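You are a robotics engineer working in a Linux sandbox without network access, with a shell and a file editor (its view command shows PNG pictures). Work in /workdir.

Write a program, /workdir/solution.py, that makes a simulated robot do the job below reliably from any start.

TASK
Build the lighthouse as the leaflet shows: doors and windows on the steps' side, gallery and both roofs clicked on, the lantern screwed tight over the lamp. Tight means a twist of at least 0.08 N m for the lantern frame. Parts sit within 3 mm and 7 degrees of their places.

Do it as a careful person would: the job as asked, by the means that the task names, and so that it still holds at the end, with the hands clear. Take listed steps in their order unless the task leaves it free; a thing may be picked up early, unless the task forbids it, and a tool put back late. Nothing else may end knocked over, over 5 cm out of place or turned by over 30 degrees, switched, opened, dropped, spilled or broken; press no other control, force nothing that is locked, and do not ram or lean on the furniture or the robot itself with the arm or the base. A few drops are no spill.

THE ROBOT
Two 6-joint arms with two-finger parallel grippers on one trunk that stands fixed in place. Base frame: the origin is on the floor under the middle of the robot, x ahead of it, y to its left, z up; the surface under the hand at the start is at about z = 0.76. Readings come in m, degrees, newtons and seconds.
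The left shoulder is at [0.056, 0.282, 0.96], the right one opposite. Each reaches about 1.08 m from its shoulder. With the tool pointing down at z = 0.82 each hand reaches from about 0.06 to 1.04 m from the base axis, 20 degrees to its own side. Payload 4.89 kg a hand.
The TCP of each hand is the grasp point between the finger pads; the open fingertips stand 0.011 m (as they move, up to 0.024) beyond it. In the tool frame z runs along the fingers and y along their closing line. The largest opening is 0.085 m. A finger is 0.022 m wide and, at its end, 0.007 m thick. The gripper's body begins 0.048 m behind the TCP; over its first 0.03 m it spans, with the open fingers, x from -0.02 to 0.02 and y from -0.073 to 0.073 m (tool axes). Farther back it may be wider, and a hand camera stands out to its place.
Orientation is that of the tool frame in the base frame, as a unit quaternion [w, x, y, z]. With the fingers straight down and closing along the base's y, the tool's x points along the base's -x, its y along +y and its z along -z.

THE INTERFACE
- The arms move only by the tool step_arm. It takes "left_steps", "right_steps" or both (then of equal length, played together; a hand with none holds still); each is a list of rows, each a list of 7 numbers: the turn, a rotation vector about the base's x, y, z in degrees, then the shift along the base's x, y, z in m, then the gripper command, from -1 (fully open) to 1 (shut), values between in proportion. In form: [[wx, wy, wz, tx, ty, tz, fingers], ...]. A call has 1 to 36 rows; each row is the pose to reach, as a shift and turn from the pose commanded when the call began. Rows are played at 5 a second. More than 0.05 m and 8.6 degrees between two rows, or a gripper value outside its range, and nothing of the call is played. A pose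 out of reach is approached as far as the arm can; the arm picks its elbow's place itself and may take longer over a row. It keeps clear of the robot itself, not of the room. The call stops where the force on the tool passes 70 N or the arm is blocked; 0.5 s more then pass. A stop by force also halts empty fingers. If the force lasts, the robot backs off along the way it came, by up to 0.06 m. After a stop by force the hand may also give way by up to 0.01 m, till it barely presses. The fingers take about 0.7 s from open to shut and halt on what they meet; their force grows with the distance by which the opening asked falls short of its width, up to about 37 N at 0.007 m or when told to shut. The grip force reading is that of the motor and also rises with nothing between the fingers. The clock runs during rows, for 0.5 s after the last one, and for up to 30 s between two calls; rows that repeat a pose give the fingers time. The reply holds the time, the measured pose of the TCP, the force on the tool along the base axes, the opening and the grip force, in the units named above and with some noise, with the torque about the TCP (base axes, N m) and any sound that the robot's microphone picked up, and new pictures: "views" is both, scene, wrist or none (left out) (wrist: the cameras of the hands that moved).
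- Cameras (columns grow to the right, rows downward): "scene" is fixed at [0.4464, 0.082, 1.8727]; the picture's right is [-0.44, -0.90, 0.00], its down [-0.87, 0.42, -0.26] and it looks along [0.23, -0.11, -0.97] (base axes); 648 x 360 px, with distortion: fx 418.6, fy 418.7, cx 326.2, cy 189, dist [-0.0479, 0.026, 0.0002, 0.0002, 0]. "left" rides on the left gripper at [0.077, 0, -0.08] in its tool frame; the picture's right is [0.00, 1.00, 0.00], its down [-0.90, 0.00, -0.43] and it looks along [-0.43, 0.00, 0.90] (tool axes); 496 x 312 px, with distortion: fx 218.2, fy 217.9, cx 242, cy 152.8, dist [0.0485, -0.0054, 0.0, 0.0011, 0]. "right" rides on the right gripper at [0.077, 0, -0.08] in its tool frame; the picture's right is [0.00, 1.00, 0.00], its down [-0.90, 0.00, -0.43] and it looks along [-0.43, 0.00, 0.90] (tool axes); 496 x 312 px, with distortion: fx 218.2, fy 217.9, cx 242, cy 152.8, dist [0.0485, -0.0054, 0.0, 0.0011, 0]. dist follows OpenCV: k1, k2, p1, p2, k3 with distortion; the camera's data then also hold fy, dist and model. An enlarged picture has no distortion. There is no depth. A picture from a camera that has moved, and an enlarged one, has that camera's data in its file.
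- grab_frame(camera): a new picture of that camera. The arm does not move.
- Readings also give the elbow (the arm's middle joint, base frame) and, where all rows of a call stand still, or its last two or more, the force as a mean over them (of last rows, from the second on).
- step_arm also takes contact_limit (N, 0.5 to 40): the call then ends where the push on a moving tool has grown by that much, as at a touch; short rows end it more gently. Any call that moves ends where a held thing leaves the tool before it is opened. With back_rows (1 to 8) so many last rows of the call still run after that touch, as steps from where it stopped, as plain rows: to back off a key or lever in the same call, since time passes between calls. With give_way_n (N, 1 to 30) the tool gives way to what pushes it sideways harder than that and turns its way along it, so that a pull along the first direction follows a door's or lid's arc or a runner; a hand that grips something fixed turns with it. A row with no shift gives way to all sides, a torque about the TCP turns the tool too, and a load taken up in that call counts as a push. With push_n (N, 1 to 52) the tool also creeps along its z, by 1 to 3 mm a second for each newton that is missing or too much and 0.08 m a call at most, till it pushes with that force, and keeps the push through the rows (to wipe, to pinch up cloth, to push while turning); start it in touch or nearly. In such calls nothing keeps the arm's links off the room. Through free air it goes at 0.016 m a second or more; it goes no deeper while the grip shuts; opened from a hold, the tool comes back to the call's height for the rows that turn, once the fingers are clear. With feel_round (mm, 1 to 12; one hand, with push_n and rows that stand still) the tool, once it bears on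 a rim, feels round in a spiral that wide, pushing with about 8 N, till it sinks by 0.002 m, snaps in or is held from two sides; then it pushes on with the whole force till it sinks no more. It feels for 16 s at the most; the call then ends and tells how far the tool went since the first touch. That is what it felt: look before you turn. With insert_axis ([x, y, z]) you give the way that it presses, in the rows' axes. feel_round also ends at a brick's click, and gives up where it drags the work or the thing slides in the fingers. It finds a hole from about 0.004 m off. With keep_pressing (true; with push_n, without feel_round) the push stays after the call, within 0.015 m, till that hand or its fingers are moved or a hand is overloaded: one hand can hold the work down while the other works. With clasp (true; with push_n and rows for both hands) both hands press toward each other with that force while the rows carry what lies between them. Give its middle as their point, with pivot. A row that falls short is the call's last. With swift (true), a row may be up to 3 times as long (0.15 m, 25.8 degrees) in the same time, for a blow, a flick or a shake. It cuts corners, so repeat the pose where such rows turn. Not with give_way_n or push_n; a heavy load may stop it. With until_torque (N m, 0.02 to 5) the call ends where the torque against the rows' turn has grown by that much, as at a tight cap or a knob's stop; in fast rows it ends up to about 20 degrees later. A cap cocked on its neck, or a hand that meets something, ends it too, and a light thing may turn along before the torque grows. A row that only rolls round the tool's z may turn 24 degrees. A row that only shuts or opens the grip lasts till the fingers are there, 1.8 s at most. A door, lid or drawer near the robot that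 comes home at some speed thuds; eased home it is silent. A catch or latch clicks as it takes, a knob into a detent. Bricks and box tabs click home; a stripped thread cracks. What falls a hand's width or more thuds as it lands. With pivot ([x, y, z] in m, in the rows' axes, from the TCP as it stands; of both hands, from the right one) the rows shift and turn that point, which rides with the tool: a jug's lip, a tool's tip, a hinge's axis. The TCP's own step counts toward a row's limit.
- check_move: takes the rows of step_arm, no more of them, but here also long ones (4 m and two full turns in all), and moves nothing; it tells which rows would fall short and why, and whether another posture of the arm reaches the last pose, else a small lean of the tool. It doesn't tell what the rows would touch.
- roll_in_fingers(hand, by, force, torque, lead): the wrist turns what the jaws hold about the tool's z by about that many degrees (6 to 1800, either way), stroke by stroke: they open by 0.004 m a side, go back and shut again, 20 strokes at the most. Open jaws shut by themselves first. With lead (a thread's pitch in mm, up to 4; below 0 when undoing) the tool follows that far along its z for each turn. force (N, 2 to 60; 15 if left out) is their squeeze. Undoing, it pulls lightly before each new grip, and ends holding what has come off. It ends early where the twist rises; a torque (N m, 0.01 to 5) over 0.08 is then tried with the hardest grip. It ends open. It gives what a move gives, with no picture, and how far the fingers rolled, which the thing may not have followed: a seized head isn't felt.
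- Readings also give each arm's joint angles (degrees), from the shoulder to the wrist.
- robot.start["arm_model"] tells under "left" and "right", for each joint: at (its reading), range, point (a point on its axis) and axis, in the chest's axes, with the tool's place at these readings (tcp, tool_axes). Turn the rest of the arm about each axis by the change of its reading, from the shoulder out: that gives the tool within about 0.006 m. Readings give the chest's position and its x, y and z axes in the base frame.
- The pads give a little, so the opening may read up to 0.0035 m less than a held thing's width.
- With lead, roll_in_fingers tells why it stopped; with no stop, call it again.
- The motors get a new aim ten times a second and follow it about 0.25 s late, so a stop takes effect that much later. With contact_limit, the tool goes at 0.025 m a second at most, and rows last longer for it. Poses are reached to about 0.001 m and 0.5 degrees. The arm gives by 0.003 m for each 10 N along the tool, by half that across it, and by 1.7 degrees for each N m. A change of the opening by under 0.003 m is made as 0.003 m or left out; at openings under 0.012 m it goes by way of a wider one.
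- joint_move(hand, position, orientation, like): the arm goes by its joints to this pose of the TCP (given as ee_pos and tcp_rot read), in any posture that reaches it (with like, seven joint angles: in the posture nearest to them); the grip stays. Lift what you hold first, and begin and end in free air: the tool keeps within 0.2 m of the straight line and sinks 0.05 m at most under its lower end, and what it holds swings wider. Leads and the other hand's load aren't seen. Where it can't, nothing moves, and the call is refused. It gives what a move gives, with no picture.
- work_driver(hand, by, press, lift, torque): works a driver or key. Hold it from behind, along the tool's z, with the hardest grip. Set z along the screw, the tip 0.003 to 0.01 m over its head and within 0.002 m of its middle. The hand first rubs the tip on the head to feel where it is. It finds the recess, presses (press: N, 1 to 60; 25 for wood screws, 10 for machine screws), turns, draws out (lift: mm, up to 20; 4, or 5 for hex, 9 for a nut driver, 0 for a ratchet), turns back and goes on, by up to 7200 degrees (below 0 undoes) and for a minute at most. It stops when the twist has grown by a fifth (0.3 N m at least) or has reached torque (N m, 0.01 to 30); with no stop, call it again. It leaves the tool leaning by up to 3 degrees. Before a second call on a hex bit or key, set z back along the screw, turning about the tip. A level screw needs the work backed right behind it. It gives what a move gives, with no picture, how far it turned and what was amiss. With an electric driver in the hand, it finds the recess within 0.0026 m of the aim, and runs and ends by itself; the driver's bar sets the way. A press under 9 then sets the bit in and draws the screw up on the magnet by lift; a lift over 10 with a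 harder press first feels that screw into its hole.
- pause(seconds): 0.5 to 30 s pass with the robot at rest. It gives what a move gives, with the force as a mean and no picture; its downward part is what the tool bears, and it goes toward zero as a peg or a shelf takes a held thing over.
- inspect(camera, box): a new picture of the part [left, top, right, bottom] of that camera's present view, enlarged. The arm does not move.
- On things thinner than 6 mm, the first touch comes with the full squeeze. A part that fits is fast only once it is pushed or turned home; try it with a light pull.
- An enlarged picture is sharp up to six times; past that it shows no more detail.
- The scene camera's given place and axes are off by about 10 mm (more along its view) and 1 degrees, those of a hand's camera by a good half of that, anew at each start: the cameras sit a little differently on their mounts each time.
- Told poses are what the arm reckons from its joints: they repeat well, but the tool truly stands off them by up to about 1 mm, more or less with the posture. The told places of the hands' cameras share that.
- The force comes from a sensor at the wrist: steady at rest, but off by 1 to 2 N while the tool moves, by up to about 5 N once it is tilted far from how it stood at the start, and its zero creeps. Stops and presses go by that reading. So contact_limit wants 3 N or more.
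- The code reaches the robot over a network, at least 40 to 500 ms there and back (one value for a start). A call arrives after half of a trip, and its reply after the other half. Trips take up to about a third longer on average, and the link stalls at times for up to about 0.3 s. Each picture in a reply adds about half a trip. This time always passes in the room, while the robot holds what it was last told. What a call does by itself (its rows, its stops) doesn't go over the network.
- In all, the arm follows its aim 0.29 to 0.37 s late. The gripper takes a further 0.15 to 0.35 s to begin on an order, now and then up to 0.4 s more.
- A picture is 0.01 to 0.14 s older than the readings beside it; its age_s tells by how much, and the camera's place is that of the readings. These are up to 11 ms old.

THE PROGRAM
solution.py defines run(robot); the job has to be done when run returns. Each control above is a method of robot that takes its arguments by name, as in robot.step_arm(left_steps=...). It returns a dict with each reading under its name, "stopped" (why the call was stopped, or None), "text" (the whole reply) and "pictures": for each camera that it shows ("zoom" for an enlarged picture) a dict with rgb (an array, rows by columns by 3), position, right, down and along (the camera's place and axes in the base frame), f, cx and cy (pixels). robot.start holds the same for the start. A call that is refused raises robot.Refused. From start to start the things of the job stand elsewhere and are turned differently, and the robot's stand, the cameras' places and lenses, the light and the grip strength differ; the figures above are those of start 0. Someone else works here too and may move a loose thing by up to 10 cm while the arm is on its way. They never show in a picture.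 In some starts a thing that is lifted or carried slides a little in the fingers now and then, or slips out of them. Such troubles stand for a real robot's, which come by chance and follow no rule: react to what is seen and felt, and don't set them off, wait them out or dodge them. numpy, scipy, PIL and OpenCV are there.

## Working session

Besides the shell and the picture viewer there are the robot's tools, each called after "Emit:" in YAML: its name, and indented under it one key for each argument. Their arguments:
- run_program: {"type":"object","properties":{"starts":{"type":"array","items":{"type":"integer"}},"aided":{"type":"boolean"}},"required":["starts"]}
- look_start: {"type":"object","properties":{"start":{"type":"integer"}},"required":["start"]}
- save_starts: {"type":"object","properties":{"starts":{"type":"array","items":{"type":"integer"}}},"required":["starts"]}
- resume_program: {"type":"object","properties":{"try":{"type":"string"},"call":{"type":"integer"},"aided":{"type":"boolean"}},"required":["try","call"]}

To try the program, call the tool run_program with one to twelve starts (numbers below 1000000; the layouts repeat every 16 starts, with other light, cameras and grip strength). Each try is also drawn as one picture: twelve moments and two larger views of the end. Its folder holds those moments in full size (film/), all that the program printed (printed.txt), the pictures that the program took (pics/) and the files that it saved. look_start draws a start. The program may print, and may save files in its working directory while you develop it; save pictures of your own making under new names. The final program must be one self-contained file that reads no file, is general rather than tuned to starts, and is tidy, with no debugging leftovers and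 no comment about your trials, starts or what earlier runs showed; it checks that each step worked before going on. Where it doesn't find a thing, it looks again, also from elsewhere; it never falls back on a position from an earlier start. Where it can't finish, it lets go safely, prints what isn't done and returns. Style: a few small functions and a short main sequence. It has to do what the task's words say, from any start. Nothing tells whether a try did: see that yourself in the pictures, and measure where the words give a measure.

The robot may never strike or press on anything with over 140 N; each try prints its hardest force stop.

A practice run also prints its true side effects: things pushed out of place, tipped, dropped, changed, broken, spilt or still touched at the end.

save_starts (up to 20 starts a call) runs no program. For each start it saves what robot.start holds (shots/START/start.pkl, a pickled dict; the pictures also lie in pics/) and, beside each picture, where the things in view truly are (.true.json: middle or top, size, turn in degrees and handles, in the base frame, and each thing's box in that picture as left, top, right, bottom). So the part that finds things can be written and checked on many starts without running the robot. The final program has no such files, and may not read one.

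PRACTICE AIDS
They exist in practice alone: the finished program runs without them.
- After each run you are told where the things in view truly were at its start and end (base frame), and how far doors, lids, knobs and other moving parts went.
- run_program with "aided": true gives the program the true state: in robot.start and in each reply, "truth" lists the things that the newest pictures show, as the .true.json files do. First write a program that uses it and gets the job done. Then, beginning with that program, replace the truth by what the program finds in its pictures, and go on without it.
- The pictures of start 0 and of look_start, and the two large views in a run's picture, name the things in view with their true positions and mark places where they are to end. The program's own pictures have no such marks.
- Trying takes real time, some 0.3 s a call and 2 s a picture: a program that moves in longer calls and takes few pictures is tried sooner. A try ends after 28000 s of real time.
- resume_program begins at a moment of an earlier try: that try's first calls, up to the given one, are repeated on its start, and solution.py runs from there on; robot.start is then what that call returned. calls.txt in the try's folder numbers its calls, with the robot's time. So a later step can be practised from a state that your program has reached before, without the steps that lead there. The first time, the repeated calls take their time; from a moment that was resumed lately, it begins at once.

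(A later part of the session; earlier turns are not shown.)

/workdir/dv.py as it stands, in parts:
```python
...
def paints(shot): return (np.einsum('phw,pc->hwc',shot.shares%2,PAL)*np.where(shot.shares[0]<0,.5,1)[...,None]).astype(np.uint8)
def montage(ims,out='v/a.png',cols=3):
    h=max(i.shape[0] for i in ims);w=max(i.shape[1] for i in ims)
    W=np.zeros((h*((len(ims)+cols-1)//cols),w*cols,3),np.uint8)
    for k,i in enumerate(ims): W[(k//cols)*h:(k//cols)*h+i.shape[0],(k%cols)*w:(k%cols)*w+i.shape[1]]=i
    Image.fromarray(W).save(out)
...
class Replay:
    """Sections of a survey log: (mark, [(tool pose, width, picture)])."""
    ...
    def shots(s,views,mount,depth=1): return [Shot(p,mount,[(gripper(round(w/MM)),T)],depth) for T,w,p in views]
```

Emit:
run_program:
  starts: [17,18,19,20,22,23,24,25,26,29,30,31]
  aided: true

```text
start 17: the program ran to its end; ended at 172 s after 71 calls; force stops 0; side effects: none; picture: runs/011_start17/film.png
truly, at the start (base frame, m): lighthouse rock middle [0.637, -0.028, 0.778], turned 178.0 degrees; brick plinth middle [0.672, 0.366, 0.79], turned 129.0 degrees; wide tower drum middle [0.628, 0.141, 0.801], turned 105.0 degrees; middle tower drum middle [0.565, 0.226, 0.801], turned 53.0 degrees; narrow tower drum middle [0.457, 0.317, 0.778], turned -76.0 degrees; little lamp middle [0.678, -0.196, 0.787], turned -52.0 degrees; cottage middle [0.63, -0.209, 0.788], turned -81.0 degrees; gallery middle [0.535, -0.139, 0.778], turned 92.0 degrees; lantern frame middle [0.595, -0.35, 0.787], turned 61.0 degrees; pointed lantern roof middle [0.643, -0.455, 0.787], turned 95.0 degrees; cottage roof middle [0.507, -0.408, 0.781], turned 115.0 degrees; lighthouse parts board middle [0.615,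 -0.305, 0.764], turned -90.0 degrees; lighthouse parts board middle [0.626, 0.27, 0.764], turned -95.0 degrees; striped menu card middle [0.827, -0.454, 0.799], turned -121.0 degrees; wrapped whale biscuit middle [0.904, -0.485, 0.831], turned -119.0 degrees; leaflet middle [0.88, -0.02, 0.893], turned -90.0 degrees
truly, at the end (base frame, m): lighthouse rock middle [0.637, -0.028, 0.778], turned 178.0 degrees; brick plinth middle [0.672, 0.366, 0.79], turned 129.0 degrees; wide tower drum middle [0.628, 0.141, 0.801], turned 105.0 degrees; middle tower drum middle [0.565, 0.226, 0.801], turned 53.0 degrees; narrow tower drum middle [0.457, 0.317, 0.778], turned -76.0 degrees; little lamp middle [0.678, -0.196, 0.787], turned -52.0 degrees; cottage middle [0.63, -0.209, 0.788], turned -81.0 degrees; gallery middle [0.535, -0.139, 0.778], turned 92.0 degrees; lantern frame middle [0.595, -0.35, 0.787], turned 61.0 degrees; pointed lantern roof middle [0.643, -0.455, 0.787], turned 95.0 degrees; cottage roof middle [0.507, -0.408, 0.781], turned 115.0 degrees; lighthouse parts board middle [0.615, -0.305, 0.764], turned -90.0 degrees; lighthouse parts board middle [0.626, 0.27, 0.764], turned -95.0 degrees; side plate middle [0.58, -0.74, 0.77], turned -90.0 degrees; side plate middle [0.58, 0.74, 0.77], turned -90.0 degrees; wrapped whale biscuit middle [0.797, 0.547, 0.813], turned -54.0 degrees
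  #15 calibrate left [637.8 -29.1 759.4] yaw 178.5 tilt 0.0 mount [ -0.19   6.38 -13.01] [-0.33  1.05 -0.19] [0.46 0.3 ]
  #22 find_board [626.7 270.2 759.4] yaw 174.7 tilt 0.0
  #51 calibrate right [637.4 -29.  760.6] yaw 178.3 tilt 0.0 mount [1.68 0.27 7.14] [0.88 0.39 0.15] [0.46 0.29]
  #58 find_board [ 615.1 -305.3  760.6] yaw 0.0 tilt 0.0
Not done: cottage, cottage roof, plinth, wide drum, middle drum, narrow drum, gallery, lamp, lantern frame, pointed roof.

start 18: the program ran to its end; ended at 159 s after 71 calls; force stops 0; side effects: none; picture: runs/011_start18/film.png
truly, at the start (base frame, m): lighthouse rock middle [0.684, 0.013, 0.778], turned 1.0 degrees; brick plinth middle [0.535, 0.199, 0.787], turned 141.0 degrees; wide tower drum middle [0.612, 0.466, 0.801], turned 100.0 degrees; middle tower drum middle [0.702, 0.37, 0.801], turned -35.0 degrees; narrow tower drum middle [0.563, 0.295, 0.8], turned 40.0 degrees; little lamp middle [0.567, -0.301, 0.787], turned 138.0 degrees; cottage middle [0.705, -0.317, 0.788], turned -3.0 degrees; gallery middle [0.657, -0.117, 0.782], turned 92.0 degrees; lantern frame middle [0.538, -0.347, 0.787], turned -33.0 degrees; pointed lantern roof middle [0.653, -0.231, 0.787], turned -118.0 degrees; cottage roof middle [0.623, -0.395, 0.781], turned -6.0 degrees; lighthouse parts board middle [0.646, -0.262, 0.764], turned -93.0 degrees; striped menu card middle [0.877, -0.404, 0.799], turned -121.0 degrees; lighthouse parts board middle [0.664, 0.35, 0.764], turned -88.0 degrees
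truly, at the end (base frame, m): lighthouse rock middle [0.684, 0.013, 0.778], turned 1.0 degrees; brick plinth middle [0.535, 0.199, 0.787], turned 141.0 degrees; wide tower drum middle [0.612, 0.466, 0.801], turned 100.0 degrees; middle tower drum middle [0.702, 0.37, 0.801], turned -35.0 degrees; narrow tower drum middle [0.563, 0.295, 0.8], turned 40.0 degrees; little lamp middle [0.567, -0.301, 0.787], turned 138.0 degrees; cottage middle [0.705, -0.317, 0.788], turned -3.0 degrees; gallery middle [0.657, -0.117, 0.782], turned 92.0 degrees; lantern frame middle [0.538, -0.347, 0.787], turned -33.0 degrees; pointed lantern roof middle [0.653, -0.231, 0.787], turned -118.0 degrees; cottage roof middle [0.623, -0.395, 0.781], turned -6.0 degrees; lighthouse parts board middle [0.664, 0.35, 0.764], turned -88.0 degrees; side plate middle [0.63, -0.69, 0.77], turned -90.0 degrees; lighthouse parts board middle [0.646, -0.262, 0.764], turned -93.0 degrees
  #15 calibrate left [684.7  14.7 759.9] yaw 1.0 tilt 0.0 mount [ 8.72  1.51 11.21] [-0.46  0.53 -0.04] [0.32 0.48]
  #22 find_board FAILED the left board is not to be seen []
the left board is not to be seen
  #51 calibrate right [684.1  15.1 760.3] yaw 1.1 tilt 0.0 mount [-1.16  2.88 -1.62] [ 0.3  -0.01  0.55] [0.48 0.33]
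  #58 find_board FAILED the right board is not to be seen []
the right board is not to be seen
Not done: cottage, cottage roof, plinth, wide drum, middle drum, narrow drum, gallery, lamp, lantern frame, pointed roof.

start 19: the program ran to its end; ended at 158 s after 72 calls; force stops 0; side effects: none; picture: runs/011_start19/film.png
truly, at the start (base frame, m): lighthouse rock middle [0.772, -0.071, 0.778], turned -95.0 degrees; brick plinth middle [0.726, 0.297, 0.79], turned -16.0 degrees; wide tower drum middle [0.714, 0.09, 0.798], turned -123.0 degrees; middle tower drum middle [0.762, 0.191, 0.801], turned 109.0 degrees; narrow tower drum middle [0.739, 0.465, 0.778], turned -2.0 degrees; little lamp middle [0.6, -0.483, 0.787], turned -89.0 degrees; cottage middle [0.801, -0.446, 0.788], turned 168.0 degrees; gallery middle [0.593, -0.283, 0.782], turned -74.0 degrees; lantern frame middle [0.695, -0.245, 0.787], turned -103.0 degrees; pointed lantern roof middle [0.805, -0.329, 0.787], turned -34.0 degrees; cottage roof middle [0.582, -0.403, 0.78], turned 1.0 degrees; lighthouse parts board middle [0.71, -0.361, 0.764], turned -90.0 degrees; lighthouse parts board middle [0.737, 0.259, 0.764], turned -89.0 degrees
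truly, at the end (base frame, m): lighthouse rock middle [0.772, -0.071, 0.778], turned -95.0 degrees; brick plinth middle [0.726, 0.297, 0.79], turned -16.0 degrees; wide tower drum middle [0.714, 0.09, 0.798], turned -123.0 degrees; middle tower drum middle [0.762, 0.191, 0.801], turned 109.0 degrees; narrow tower drum middle [0.739, 0.465, 0.778], turned -2.0 degrees; little lamp middle [0.6, -0.483, 0.787], turned -89.0 degrees; cottage middle [0.801, -0.446, 0.788], turned 168.0 degrees; gallery middle [0.593, -0.283, 0.782], turned -74.0 degrees; lantern frame middle [0.695, -0.245, 0.787], turned -103.0 degrees; pointed lantern roof middle [0.805, -0.329, 0.787], turned -34.0 degrees; cottage roof middle [0.582, -0.403, 0.78], turned 1.0 degrees; lighthouse parts board middle [0.71, -0.361, 0.764], turned -90.0 degrees; side plate middle [0.68, 0.69, 0.77], turned -90.0 degrees
  #15 calibrate left [775.2 -69.2 758.7] yaw -95.7 tilt 0.0 mount [2.12 0.99 4.93] [-0.41  0.    0.02] [0.53 0.36]
  #22 find_board [737.3 260.7 758.7] yaw -178.8 tilt 0.0
  #52 calibrate right [774.  -70.9 760.5] yaw -95.5 tilt 0.0 mount [ 0.64 -3.15  2.28] [-0.37  0.36 -0.36] [0.57 0.39]
  #59 find_board FAILED the right board is not to be seen []
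the right board is not to be seen
Not done: cottage, cottage roof, plinth, wide drum, middle drum, narrow drum, gallery, lamp, lantern frame, pointed roof.

start 20: the program ran to its end; ended at 102 s after 48 calls; force stops 0; side effects: none; picture: runs/011_start20/film.png
truly, at the start (base frame, m): lighthouse rock middle [0.67, -0.017, 0.778], turned 23.0 degrees; brick plinth middle [0.641, 0.155, 0.79], turned 102.0 degrees; wide tower drum middle [0.619, 0.294, 0.801], turned -141.0 degrees; middle tower drum middle [0.661, 0.4, 0.801], turned -55.0 degrees; narrow tower drum middle [0.74, 0.431, 0.8], turned -154.0 degrees; little lamp middle [0.611, -0.375, 0.787], turned -66.0 degrees; cottage middle [0.753, -0.43, 0.788], turned 88.0 degrees; gallery middle [0.746, -0.247, 0.782], turned 140.0 degrees; lantern frame middle [0.651, -0.168, 0.787], turned -76.0 degrees; pointed lantern roof middle [0.556, -0.192, 0.787], turned 1.0 degrees; cottage roof middle [0.556, -0.458, 0.779], turned 4.0 degrees; lighthouse parts board middle [0.655, -0.299, 0.764], turned -94.0 degrees; lighthouse parts board middle [0.682, 0.305, 0.764], turned -90.0 degrees; striped menu card middle [0.877, -0.454, 0.799], turned -121.0 degrees
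truly, at the end (base frame, m): lighthouse rock middle [0.67, -0.017, 0.778], turned 23.0 degrees; brick plinth middle [0.641, 0.155, 0.79], turned 102.0 degrees; wide tower drum middle [0.619, 0.294, 0.801], turned -141.0 degrees; middle tower drum middle [0.661, 0.4, 0.801], turned -55.0 degrees; narrow tower drum middle [0.74, 0.431, 0.8], turned -154.0 degrees; little lamp middle [0.611, -0.375, 0.787], turned -66.0 degrees; cottage middle [0.753, -0.43, 0.788], turned 88.0 degrees; gallery middle [0.746, -0.247, 0.782], turned 140.0 degrees; lantern frame middle [0.651, -0.168, 0.787], turned -76.0 degrees; pointed lantern roof middle [0.556, -0.192, 0.787], turned 1.0 degrees; cottage roof middle [0.556, -0.458, 0.779], turned 4.0 degrees; lighthouse parts board middle [0.655, -0.299, 0.764], turned -94.0 degrees; lighthouse parts board middle [0.682, 0.305, 0.764], turned -90.0 degrees; side plate middle [0.63, -0.74, 0.77], turned -90.0 degrees; side plate middle [0.63, 0.74, 0.77], turned -90.0 degrees
  #15 calibrate left [668.5 -15.4 759.6] yaw 23.3 tilt 0.0 mount [-0.53 -5.42  3.9 ] [ 0.11 -0.    0.23] [0.2  0.37]
  #22 find_board FAILED the left board is not to be seen []
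the left board is not to be seen
  #51 calibrate FAILED the views of the rock do not agree [0.08 0.07]
the views of the rock do not agree
Not done: cottage, cottage roof, plinth, wide drum, middle drum, narrow drum, gallery, lamp, lantern frame, pointed roof.

start 22: the program ran to its end; ended at 163 s after 72 calls; force stops 0; side effects: none; picture: runs/011_start22/film.png
truly, at the start (base frame, m): lighthouse rock middle [0.705, 0.14, 0.778], turned -158.0 degrees; brick plinth middle [0.749, 0.485, 0.79], turned -36.0 degrees; wide tower drum middle [0.675, 0.391, 0.801], turned -178.0 degrees; middle tower drum middle [0.751, 0.587, 0.801], turned -23.0 degrees; narrow tower drum middle [0.619, 0.248, 0.778], turned -8.0 degrees; little lamp middle [0.706, -0.3, 0.787], turned -63.0 degrees; cottage middle [0.586, -0.112, 0.786], turned 70.0 degrees; gallery middle [0.72, -0.032, 0.782], turned -167.0 degrees; lantern frame middle [0.802, -0.037, 0.787], turned -93.0 degrees; pointed lantern roof middle [0.802, -0.106, 0.787], turned -161.0 degrees; cottage roof middle [0.632, -0.252, 0.781], turned 173.0 degrees; lighthouse parts board middle [0.728, 0.447, 0.764], turned -94.0 degrees; lighthouse parts board middle [0.715, -0.155, 0.764], turned -90.0 degrees; striped menu card middle [0.944, 0.506, 0.802], turned -55.0 degrees
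truly, at the end (base frame, m): lighthouse rock middle [0.705, 0.14, 0.778], turned -158.0 degrees; brick plinth middle [0.749, 0.485, 0.79], turned -36.0 degrees; wide tower drum middle [0.636, 0.344, 0.801], turned 179.0 degrees; middle tower drum middle [0.751, 0.587, 0.801], turned -23.0 degrees; narrow tower drum middle [0.619, 0.248, 0.778], turned -8.0 degrees; little lamp middle [0.706, -0.3, 0.787], turned -63.0 degrees; cottage middle [0.586, -0.112, 0.786], turned 70.0 degrees; gallery middle [0.72, -0.032, 0.782], turned -167.0 degrees; lantern frame middle [0.802, -0.037, 0.787], turned -93.0 degrees; pointed lantern roof middle [0.802, -0.106, 0.787], turned -161.0 degrees; cottage roof middle [0.632, -0.252, 0.781], turned 173.0 degrees; side plate middle [0.68, -0.59, 0.77], turned -90.0 degrees; lighthouse parts board middle [0.728, 0.447, 0.764], turned -94.0 degrees
  #15 calibrate left [706.3 137.8 760. ] yaw -157.3 tilt 0.0 mount [-3.14  1.44 -0.32] [-1.26  0.11  0.04] [0.49 0.32]
  #22 find_board [728.4 446.7 760. ] yaw -3.8 tilt 0.0
  #52 calibrate right [705.7 137.7 760.6] yaw -156.9 tilt 0.0 mount [-0.41  0.24  1.24] [-0.48  0.67 -0.32] [0.48 0.32]
  #59 find_board FAILED the right board is not to be seen []
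the right board is not to be seen
Not done: cottage, cottage roof, plinth, wide drum, middle drum, narrow drum, gallery, lamp, lantern frame, pointed roof.

start 23: the program ran to its end; ended at 148 s after 71 calls; force stops 0; side effects: none; picture: runs/011_start23/film.png
truly, at the start (base frame, m): lighthouse rock middle [0.817, -0.048, 0.778], turned -93.0 degrees; brick plinth middle [0.788, 0.364, 0.79], turned 101.0 degrees; wide tower drum middle [0.783, 0.158, 0.801], turned -81.0 degrees; middle tower drum middle [0.686, 0.178, 0.801], turned -140.0 degrees; narrow tower drum middle [0.764, 0.273, 0.8], turned 61.0 degrees; little lamp middle [0.779, -0.308, 0.787], turned -155.0 degrees; cottage middle [0.632, -0.445, 0.787], turned -171.0 degrees; gallery middle [0.802, -0.222, 0.782], turned -139.0 degrees; lantern frame middle [0.837, -0.549, 0.776], turned -7.0 degrees; pointed lantern roof middle [0.643, -0.271, 0.787], turned 96.0 degrees; cottage roof middle [0.732, -0.406, 0.781], turned 166.0 degrees; lighthouse parts board middle [0.757, -0.36, 0.764], turned -88.0 degrees; lighthouse parts board middle [0.738, 0.286, 0.764], turned -90.0 degrees
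truly, at the end (base frame, m): lighthouse rock middle [0.817, -0.048, 0.778], turned -93.0 degrees; brick plinth middle [0.788, 0.364, 0.79], turned 101.0 degrees; wide tower drum middle [0.783, 0.158, 0.801], turned -81.0 degrees; middle tower drum middle [0.686, 0.178, 0.801], turned -140.0 degrees; narrow tower drum middle [0.764, 0.273, 0.8], turned 61.0 degrees; little lamp middle [0.779, -0.308, 0.787], turned -155.0 degrees; cottage middle [0.632, -0.445, 0.787], turned -171.0 degrees; gallery middle [0.802, -0.222, 0.782], turned -139.0 degrees; lantern frame middle [0.837, -0.549, 0.776], turned -7.0 degrees; pointed lantern roof middle [0.643, -0.271, 0.787], turned 96.0 degrees; cottage roof middle [0.732, -0.406, 0.781], turned 166.0 degrees
  #15 calibrate left [819.1 -46.6 760.4] yaw -94.0 tilt 0.0 mount [ 3.84 -2.12 -8.09] [0.48 0.16 0.76] [0.52 0.36]
  #22 find_board FAILED the left board is not to be seen []
the left board is not to be seen
  #51 calibrate right [818.7 -47.2 760.8] yaw -93.8 tilt 0.0 mount [ 0.58  0.73 -5.22] [-0.12 -0.66  0.81] [0.5  0.35]
  #58 find_board FAILED the right board is not to be seen []
the right board is not to be seen
Not done: cottage, cottage roof, plinth, wide drum, middle drum, narrow drum, gallery, lamp, lantern frame, pointed roof.

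start 24: the program ran to its end; ended at 176 s after 72 calls; force stops 0; side effects: none; picture: runs/011_start24/film.png
truly, at the start (base frame, m): lighthouse rock middle [0.666, 0.152, 0.778], turned -92.0 degrees; brick plinth middle [0.637, 0.455, 0.79], turned 115.0 degrees; wide tower drum middle [0.539, 0.402, 0.801], turned -133.0 degrees; middle tower drum middle [0.617, 0.551, 0.801], turned -53.0 degrees; narrow tower drum middle [0.523, 0.324, 0.8], turned -70.0 degrees; little lamp middle [0.559, -0.126, 0.787], turned 168.0 degrees; cottage middle [0.571, -0.306, 0.788], turned 156.0 degrees; gallery middle [0.66, -0.289, 0.782], turned 18.0 degrees; lantern frame middle [0.581, -0.044, 0.787], turned -30.0 degrees; pointed lantern roof middle [0.643, 0.01, 0.785], turned 93.0 degrees; cottage roof middle [0.526, -0.201, 0.781], turned 23.0 degrees; lighthouse parts board middle [0.59, -0.154, 0.764], turned -90.0 degrees; striped menu card middle [0.827, -0.304, 0.799], turned -121.0 degrees; lighthouse parts board middle [0.6, 0.436, 0.764], turned -86.0 degrees; wrapped whale biscuit middle [0.904, -0.335, 0.831], turned -119.0 degrees; wrapped whale biscuit middle [0.904, -0.335, 0.813], turned -119.0 degrees
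truly, at the end (base frame, m): lighthouse rock middle [0.666, 0.152, 0.778], turned -92.0 degrees; brick plinth middle [0.637, 0.455, 0.79], turned 115.0 degrees; wide tower drum middle [0.539, 0.402, 0.801], turned -133.0 degrees; middle tower drum middle [0.617, 0.551, 0.801], turned -53.0 degrees; narrow tower drum middle [0.523, 0.324, 0.8], turned -70.0 degrees; little lamp middle [0.559, -0.126, 0.787], turned 168.0 degrees; cottage middle [0.571, -0.306, 0.788], turned 156.0 degrees; gallery middle [0.66, -0.289, 0.782], turned 18.0 degrees; lantern frame middle [0.581, -0.044, 0.787], turned -30.0 degrees; pointed lantern roof middle [0.643, 0.01, 0.785], turned 93.0 degrees; cottage roof middle [0.526, -0.201, 0.781], turned 23.0 degrees; lighthouse parts board middle [0.6, 0.436, 0.764], turned -86.0 degrees; side plate middle [0.58, -0.59, 0.77], turned -90.0 degrees
  #15 calibrate left [667.4 151.5 760.2] yaw -92.9 tilt 0.0 mount [-2.64 -1.28  0.23] [-0.46 -0.53  0.57] [0.54 0.38]
  #22 find_board [599.7 436.1 760.2] yaw 2.8 tilt 0.0
  #52 calibrate right [667.7 151.8 760.3] yaw -92.1 tilt 0.0 mount [ -2.67   6.57 -10.82] [-0.52 -0.08 -0.65] [0.51 0.33]
  #59 find_board FAILED the right board is not to be seen []
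the right board is not to be seen
Not done: cottage, cottage roof, plinth, wide drum, middle drum, narrow drum, gallery, lamp, lantern frame, pointed roof.

start 25: the program ran to its end; ended at 161 s after 72 calls; force stops 0; side effects: none; picture: runs/011_start25/film.png
truly, at the start (base frame, m): lighthouse rock middle [0.624, 0.084, 0.778], turned 77.0 degrees; brick plinth middle [0.537, 0.252, 0.79], turned 135.0 degrees; wide tower drum middle [0.578, 0.373, 0.801], turned 52.0 degrees; middle tower drum middle [0.628, 0.539, 0.801], turned -172.0 degrees; narrow tower drum middle [0.526, 0.534, 0.8], turned 158.0 degrees; little lamp middle [0.518, -0.221, 0.787], turned -43.0 degrees; cottage middle [0.679, -0.31, 0.788], turned 63.0 degrees; gallery middle [0.521, -0.135, 0.782], turned -145.0 degrees; lantern frame middle [0.599, -0.115, 0.787], turned -83.0 degrees; pointed lantern roof middle [0.598, -0.375, 0.783], turned -166.0 degrees; cottage roof middle [0.662, -0.091, 0.781], turned -82.0 degrees; lighthouse parts board middle [0.615, 0.405, 0.764], turned -90.0 degrees; lighthouse parts board middle [0.615, -0.205, 0.764], turned -90.0 degrees; striped menu card middle [0.827, -0.354, 0.799], turned -121.0 degrees; striped menu card middle [0.844, 0.456, 0.802], turned -55.0 degrees; wrapped whale biscuit middle [0.904, -0.385, 0.831], turned -119.0 degrees
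truly, at the end (base frame, m): lighthouse rock middle [0.624, 0.084, 0.778], turned 77.0 degrees; brick plinth middle [0.537, 0.252, 0.79], turned 135.0 degrees; wide tower drum middle [0.578, 0.373, 0.801], turned 52.0 degrees; middle tower drum middle [0.628, 0.539, 0.801], turned -172.0 degrees; narrow tower drum middle [0.526, 0.534, 0.8], turned 158.0 degrees; little lamp middle [0.518, -0.221, 0.787], turned -43.0 degrees; cottage middle [0.679, -0.31, 0.788], turned 63.0 degrees; gallery middle [0.521, -0.135, 0.782], turned -145.0 degrees; lantern frame middle [0.599, -0.115, 0.787], turned -83.0 degrees; pointed lantern roof middle [0.598, -0.375, 0.783], turned -166.0 degrees; cottage roof middle [0.662, -0.091, 0.781], turned -82.0 degrees; lighthouse parts board middle [0.615, 0.405, 0.764], turned -90.0 degrees; side plate middle [0.58, -0.64, 0.77], turned -90.0 degrees; lighthouse parts board middle [0.615, -0.205, 0.764], turned -90.0 degrees
  #15 calibrate left [622.8  84.8 759.5] yaw 77.5 tilt 0.0 mount [0.72 0.48 6.82] [ 0.46 -0.24 -0.45] [0.51 0.35]
  #22 find_board FAILED the left board is not to be seen []
the left board is not to be seen
  #52 calibrate right [622.3  84.7 760.8] yaw 77.1 tilt 0.0 mount [ 6.67 -1.97 -7.52] [ 0.07 -0.55 -0.14] [0.49 0.32]
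  #59 find_board FAILED the right board is not to be seen []
the right board is not to be seen
Not done: cottage, cottage roof, plinth, wide drum, middle drum, narrow drum, gallery, lamp, lantern frame, pointed roof.

start 26: the program ran to its end; ended at 166 s after 71 calls; force stops 0; side effects: none; picture: runs/011_start26/film.png
truly, at the start (base frame, m): lighthouse rock middle [0.633, 0.125, 0.778], turned 2.0 degrees; brick plinth middle [0.637, 0.556, 0.79], turned -97.0 degrees; wide tower drum middle [0.602, 0.302, 0.801], turned 8.0 degrees; middle tower drum middle [0.51, 0.511, 0.801], turned 90.0 degrees; narrow tower drum middle [0.578, 0.375, 0.8], turned -57.0 degrees; little lamp middle [0.511, -0.099, 0.787], turned -132.0 degrees; cottage middle [0.666, -0.209, 0.788], turned 1.0 degrees; gallery middle [0.503, -0.008, 0.782], turned -114.0 degrees; lantern frame middle [0.631, -0.037, 0.787], turned 165.0 degrees; pointed lantern roof middle [0.585, -0.322, 0.784], turned 87.0 degrees; cottage roof middle [0.579, -0.15, 0.781], turned -45.0 degrees; lighthouse parts board middle [0.605, 0.404, 0.764], turned -94.0 degrees; striped menu card middle [0.844, 0.506, 0.802], turned -55.0 degrees; lighthouse parts board middle [0.615, -0.155, 0.764], turned -90.0 degrees; wrapped whale biscuit middle [0.869, 0.601, 0.831], turned -53.0 degrees; wrapped lifebuoy biscuit middle [0.866, 0.6, 0.813], turned -55.0 degrees
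truly, at the end (base frame, m): lighthouse rock middle [0.633, 0.125, 0.778], turned 2.0 degrees; brick plinth middle [0.637, 0.556, 0.79], turned -97.0 degrees; wide tower drum middle [0.602, 0.302, 0.801], turned 8.0 degrees; middle tower drum middle [0.51, 0.511, 0.801], turned 90.0 degrees; narrow tower drum middle [0.578, 0.375, 0.8], turned -57.0 degrees; little lamp middle [0.511, -0.099, 0.787], turned -132.0 degrees; cottage middle [0.666, -0.209, 0.788], turned 1.0 degrees; gallery middle [0.503, -0.008, 0.782], turned -114.0 degrees; lantern frame middle [0.631, -0.037, 0.787], turned 165.0 degrees; pointed lantern roof middle [0.585, -0.322, 0.784], turned 87.0 degrees; cottage roof middle [0.579, -0.15, 0.781], turned -45.0 degrees; side plate middle [0.58, -0.59, 0.77], turned -90.0 degrees; lighthouse parts board middle [0.605, 0.404, 0.764], turned -94.0 degrees
  #15 calibrate left [633.4 127.2 759.8] yaw 1.9 tilt 0.0 mount [ -1.71  -3.76 -11.4 ] [-0.03  0.68  0.22] [0.5  0.34]
  #22 find_board [605.4 403.9 759.8] yaw -4.4 tilt 0.0
  #51 calibrate right [634.4 127.6 761.8] yaw 1.1 tilt 0.0 mount [  2.34  -0.35 -21.58] [0.01 0.34 1.08] [0.42 0.3 ]
  #58 find_board [ 616.  -154.3  761.8] yaw -1.0 tilt 0.0
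Not done: cottage, cottage roof, plinth, wide drum, middle drum, narrow drum, gallery, lamp, lantern frame, pointed roof.

start 29: the program ran to its end; ended at 85 s after 37 calls; force stops 0; side effects: none; picture: runs/011_start29/film.png
truly, at the start (base frame, m): lighthouse rock middle [0.646, 0.005, 0.778], turned -62.0 degrees; brick plinth middle [0.574, 0.44, 0.79], turned -1.0 degrees; wide tower drum middle [0.651, 0.171, 0.801], turned -91.0 degrees; middle tower drum middle [0.562, 0.367, 0.801], turned 3.0 degrees; narrow tower drum middle [0.673, 0.313, 0.8], turned 146.0 degrees; little lamp middle [0.812, -0.279, 0.768], turned -90.0 degrees; cottage middle [0.704, -0.441, 0.788], turned 31.0 degrees; gallery middle [0.679, -0.183, 0.782], turned -173.0 degrees; lantern frame middle [0.724, -0.248, 0.787], turned -153.0 degrees; pointed lantern roof middle [0.757, -0.178, 0.787], turned 41.0 degrees; cottage roof middle [0.549, -0.368, 0.781], turned -99.0 degrees; lighthouse parts board middle [0.665, -0.305, 0.764], turned -90.0 degrees; lighthouse parts board middle [0.652, 0.309, 0.764], turned -88.0 degrees; striped menu card middle [0.877, -0.454, 0.799], turned -121.0 degrees; wrapped lifebuoy biscuit middle [0.894, -0.587, 0.831], turned -119.0 degrees; wrapped lifebuoy biscuit middle [0.895, -0.586, 0.813], turned -122.0 degrees
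truly, at the end (base frame, m): lighthouse rock middle [0.646, 0.005, 0.778], turned -62.0 degrees; brick plinth middle [0.574, 0.44, 0.79], turned -1.0 degrees; wide tower drum middle [0.651, 0.171, 0.801], turned -91.0 degrees; middle tower drum middle [0.562, 0.367, 0.801], turned 3.0 degrees; narrow tower drum middle [0.673, 0.313, 0.8], turned 146.0 degrees; little lamp middle [0.812, -0.279, 0.768], turned -90.0 degrees; cottage middle [0.704, -0.441, 0.788], turned 31.0 degrees; gallery middle [0.679, -0.183, 0.782], turned -173.0 degrees; lantern frame middle [0.724, -0.248, 0.787], turned -153.0 degrees; pointed lantern roof middle [0.757, -0.178, 0.787], turned 41.0 degrees; cottage roof middle [0.549, -0.368, 0.781], turned -99.0 degrees; lighthouse parts board middle [0.652, 0.309, 0.764], turned -88.0 degrees; lighthouse parts board middle [0.665, -0.305, 0.764], turned -90.0 degrees; side plate middle [0.63, -0.74, 0.77], turned -90.0 degrees; side plate middle [0.63, 0.74, 0.77], turned -90.0 degrees
  #15 calibrate left [647.    6.8 759.4] yaw -61.9 tilt 0.0 mount [ 0.33 -1.72 11.97] [ 0.3 -0.3 -0.1] [0.35 0.1 ]
  #22 find_board [650.3 309.3 759.4] yaw -178.0 tilt 0.0
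the rock is not to be seen
Not done: cottage, cottage roof, plinth, wide drum, middle drum, narrow drum, gallery, lamp, lantern frame, pointed roof.

start 30: the program ran to its end; ended at 159 s after 71 calls; force stops 0; side effects: none; picture: runs/011_start30/film.png
truly, at the start (base frame, m): lighthouse rock middle [0.728, -0.049, 0.778], turned 46.0 degrees; brick plinth middle [0.754, 0.407, 0.79], turned -98.0 degrees; wide tower drum middle [0.607, 0.291, 0.801], turned -68.0 degrees; middle tower drum middle [0.619, 0.374, 0.801], turned 30.0 degrees; narrow tower drum middle [0.599, 0.208, 0.8], turned -178.0 degrees; little lamp middle [0.567, -0.479, 0.768], turned 90.0 degrees; cottage middle [0.729, -0.376, 0.788], turned 6.0 degrees; gallery middle [0.749, -0.292, 0.782], turned -23.0 degrees; lantern frame middle [0.624, -0.231, 0.787], turned 140.0 degrees; pointed lantern roof middle [0.641, -0.386, 0.787], turned 41.0 degrees; cottage roof middle [0.69, -0.492, 0.781], turned 124.0 degrees; lighthouse parts board middle [0.715, 0.255, 0.764], turned -90.0 degrees; lighthouse parts board middle [0.714, -0.351, 0.764], turned -90.0 degrees; striped menu card middle [0.927, -0.504, 0.799], turned -121.0 degrees
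truly, at the end (base frame, m): lighthouse rock middle [0.728, -0.049, 0.778], turned 46.0 degrees; brick plinth middle [0.754, 0.407, 0.79], turned -98.0 degrees; wide tower drum middle [0.607, 0.291, 0.801], turned -68.0 degrees; middle tower drum middle [0.619, 0.374, 0.801], turned 30.0 degrees; narrow tower drum middle [0.599, 0.208, 0.8], turned -178.0 degrees; little lamp middle [0.567, -0.479, 0.768], turned 90.0 degrees; cottage middle [0.729, -0.376, 0.788], turned 6.0 degrees; gallery middle [0.749, -0.292, 0.782], turned -23.0 degrees; lantern frame middle [0.624, -0.231, 0.787], turned 140.0 degrees; pointed lantern roof middle [0.641, -0.386, 0.787], turned 41.0 degrees; cottage roof middle [0.69, -0.492, 0.781], turned 124.0 degrees; lighthouse parts board middle [0.714, -0.351, 0.764], turned -90.0 degrees; side plate middle [0.68, 0.69, 0.77], turned -90.0 degrees
  #15 calibrate left [727.1 -48.7 759.7] yaw 45.5 tilt 0.0 mount [ 5.59 -1.16 12.17] [0.   0.19 0.53] [0.53 0.36]
  #22 find_board [715.5 253.6 759.7] yaw 179.7 tilt 0.0
  #51 calibrate right [727.3 -48.1 760.5] yaw 45.7 tilt 0.0 mount [ 1.02 -5.2  -2.59] [-0.49 -0.52 -0.34] [0.35 0.54]
  #58 find_board [ 714.9 -352.2  760.5] yaw 179.9 tilt 0.0
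Not done: cottage, cottage roof, plinth, wide drum, middle drum, narrow drum, gallery, lamp, lantern frame, pointed roof.

start 31: the program ran to its end; ended at 20 s after 7 calls; force stops 0; side effects: none; picture: runs/011_start31/film.png
truly, at the start (base frame, m): lighthouse rock middle [0.722, 0.009, 0.778], turned -97.0 degrees; brick plinth middle [0.712, 0.457, 0.79], turned -15.0 degrees; wide tower drum middle [0.648, 0.24, 0.801], turned -113.0 degrees; middle tower drum middle [0.68, 0.16, 0.801], turned -179.0 degrees; narrow tower drum middle [0.556, 0.432, 0.8], turned -73.0 degrees; little lamp middle [0.673, -0.32, 0.787], turned -149.0 degrees; cottage middle [0.745, -0.274, 0.788], turned 131.0 degrees; gallery middle [0.68, -0.142, 0.779], turned 80.0 degrees; lantern frame middle [0.506, -0.303, 0.776], turned -103.0 degrees; pointed lantern roof middle [0.567, -0.472, 0.784], turned -83.0 degrees; cottage roof middle [0.573, -0.389, 0.781], turned -161.0 degrees; lighthouse parts board middle [0.665, -0.305, 0.764], turned -90.0 degrees; lighthouse parts board middle [0.665, 0.305, 0.764], turned -90.0 degrees; striped menu card middle [0.877, -0.454, 0.799], turned -121.0 degrees; leaflet middle [0.93, -0.02, 0.893], turned -90.0 degrees; striped menu card middle [0.894, 0.356, 0.802], turned -55.0 degrees
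truly, at the end (base frame, m): lighthouse rock middle [0.722, 0.009, 0.778], turned -97.0 degrees; brick plinth middle [0.712, 0.457, 0.79], turned -15.0 degrees; wide tower drum middle [0.648, 0.24, 0.801], turned -113.0 degrees; middle tower drum middle [0.68, 0.16, 0.801], turned -179.0 degrees; narrow tower drum middle [0.556, 0.432, 0.8], turned -73.0 degrees; little lamp middle [0.673, -0.32, 0.787], turned -149.0 degrees; cottage middle [0.745, -0.274, 0.788], turned 131.0 degrees; gallery middle [0.68, -0.142, 0.779], turned 80.0 degrees; lantern frame middle [0.506, -0.303, 0.776], turned -103.0 degrees; pointed lantern roof middle [0.567, -0.472, 0.784], turned -83.0 degrees; cottage roof middle [0.573, -0.389, 0.781], turned -161.0 degrees; lighthouse parts board middle [0.665, -0.305, 0.764], turned -90.0 degrees; lighthouse parts board middle [0.665, 0.305, 0.764], turned -90.0 degrees; side plate middle [0.63, -0.74, 0.77], turned -90.0 degrees; side plate middle [0.63, 0.74, 0.77], turned -90.0 degrees
the rock is not to be seen
the rock is not to be seen
Not done: cottage, cottage roof, plinth, wide drum, middle drum, narrow drum, gallery, lamp, lantern frame, pointed roof.
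```

```bash
ls /workdir/runs
```

```text
002_start0
003_start0
005_start0
005_start16
006_start0
007_start0
008_start0
009_start0
010_start17
010_start19
010_start22
010_start23
011_start17
011_start18
011_start19
011_start20
011_start22
011_start23
011_start24
011_start25
011_start26
011_start29
011_start30
011_start31
```

```bash
cd /workdir && export OMP_NUM_THREADS=1 OPENBLAS_NUM_THREADS=1
cat > t1.py <<'E'
exec(open('/workdir/dv.py').read())
ims=[]
for f in sys.argv[1:]:
    R=Replay('011_start'+f)
    for m,v in R.sections:
        if m[0]=='calib' and m[1]=='right': s=R.shots(v[:1],np.eye(4))[0]; ims+=[v[0][2]['rgb'],paints(s)]
montage(ims,cols=4)
E
python t1.py 17 18 19 20 22 23 24 25 26 29 30 31
```

```text
(no output)
```

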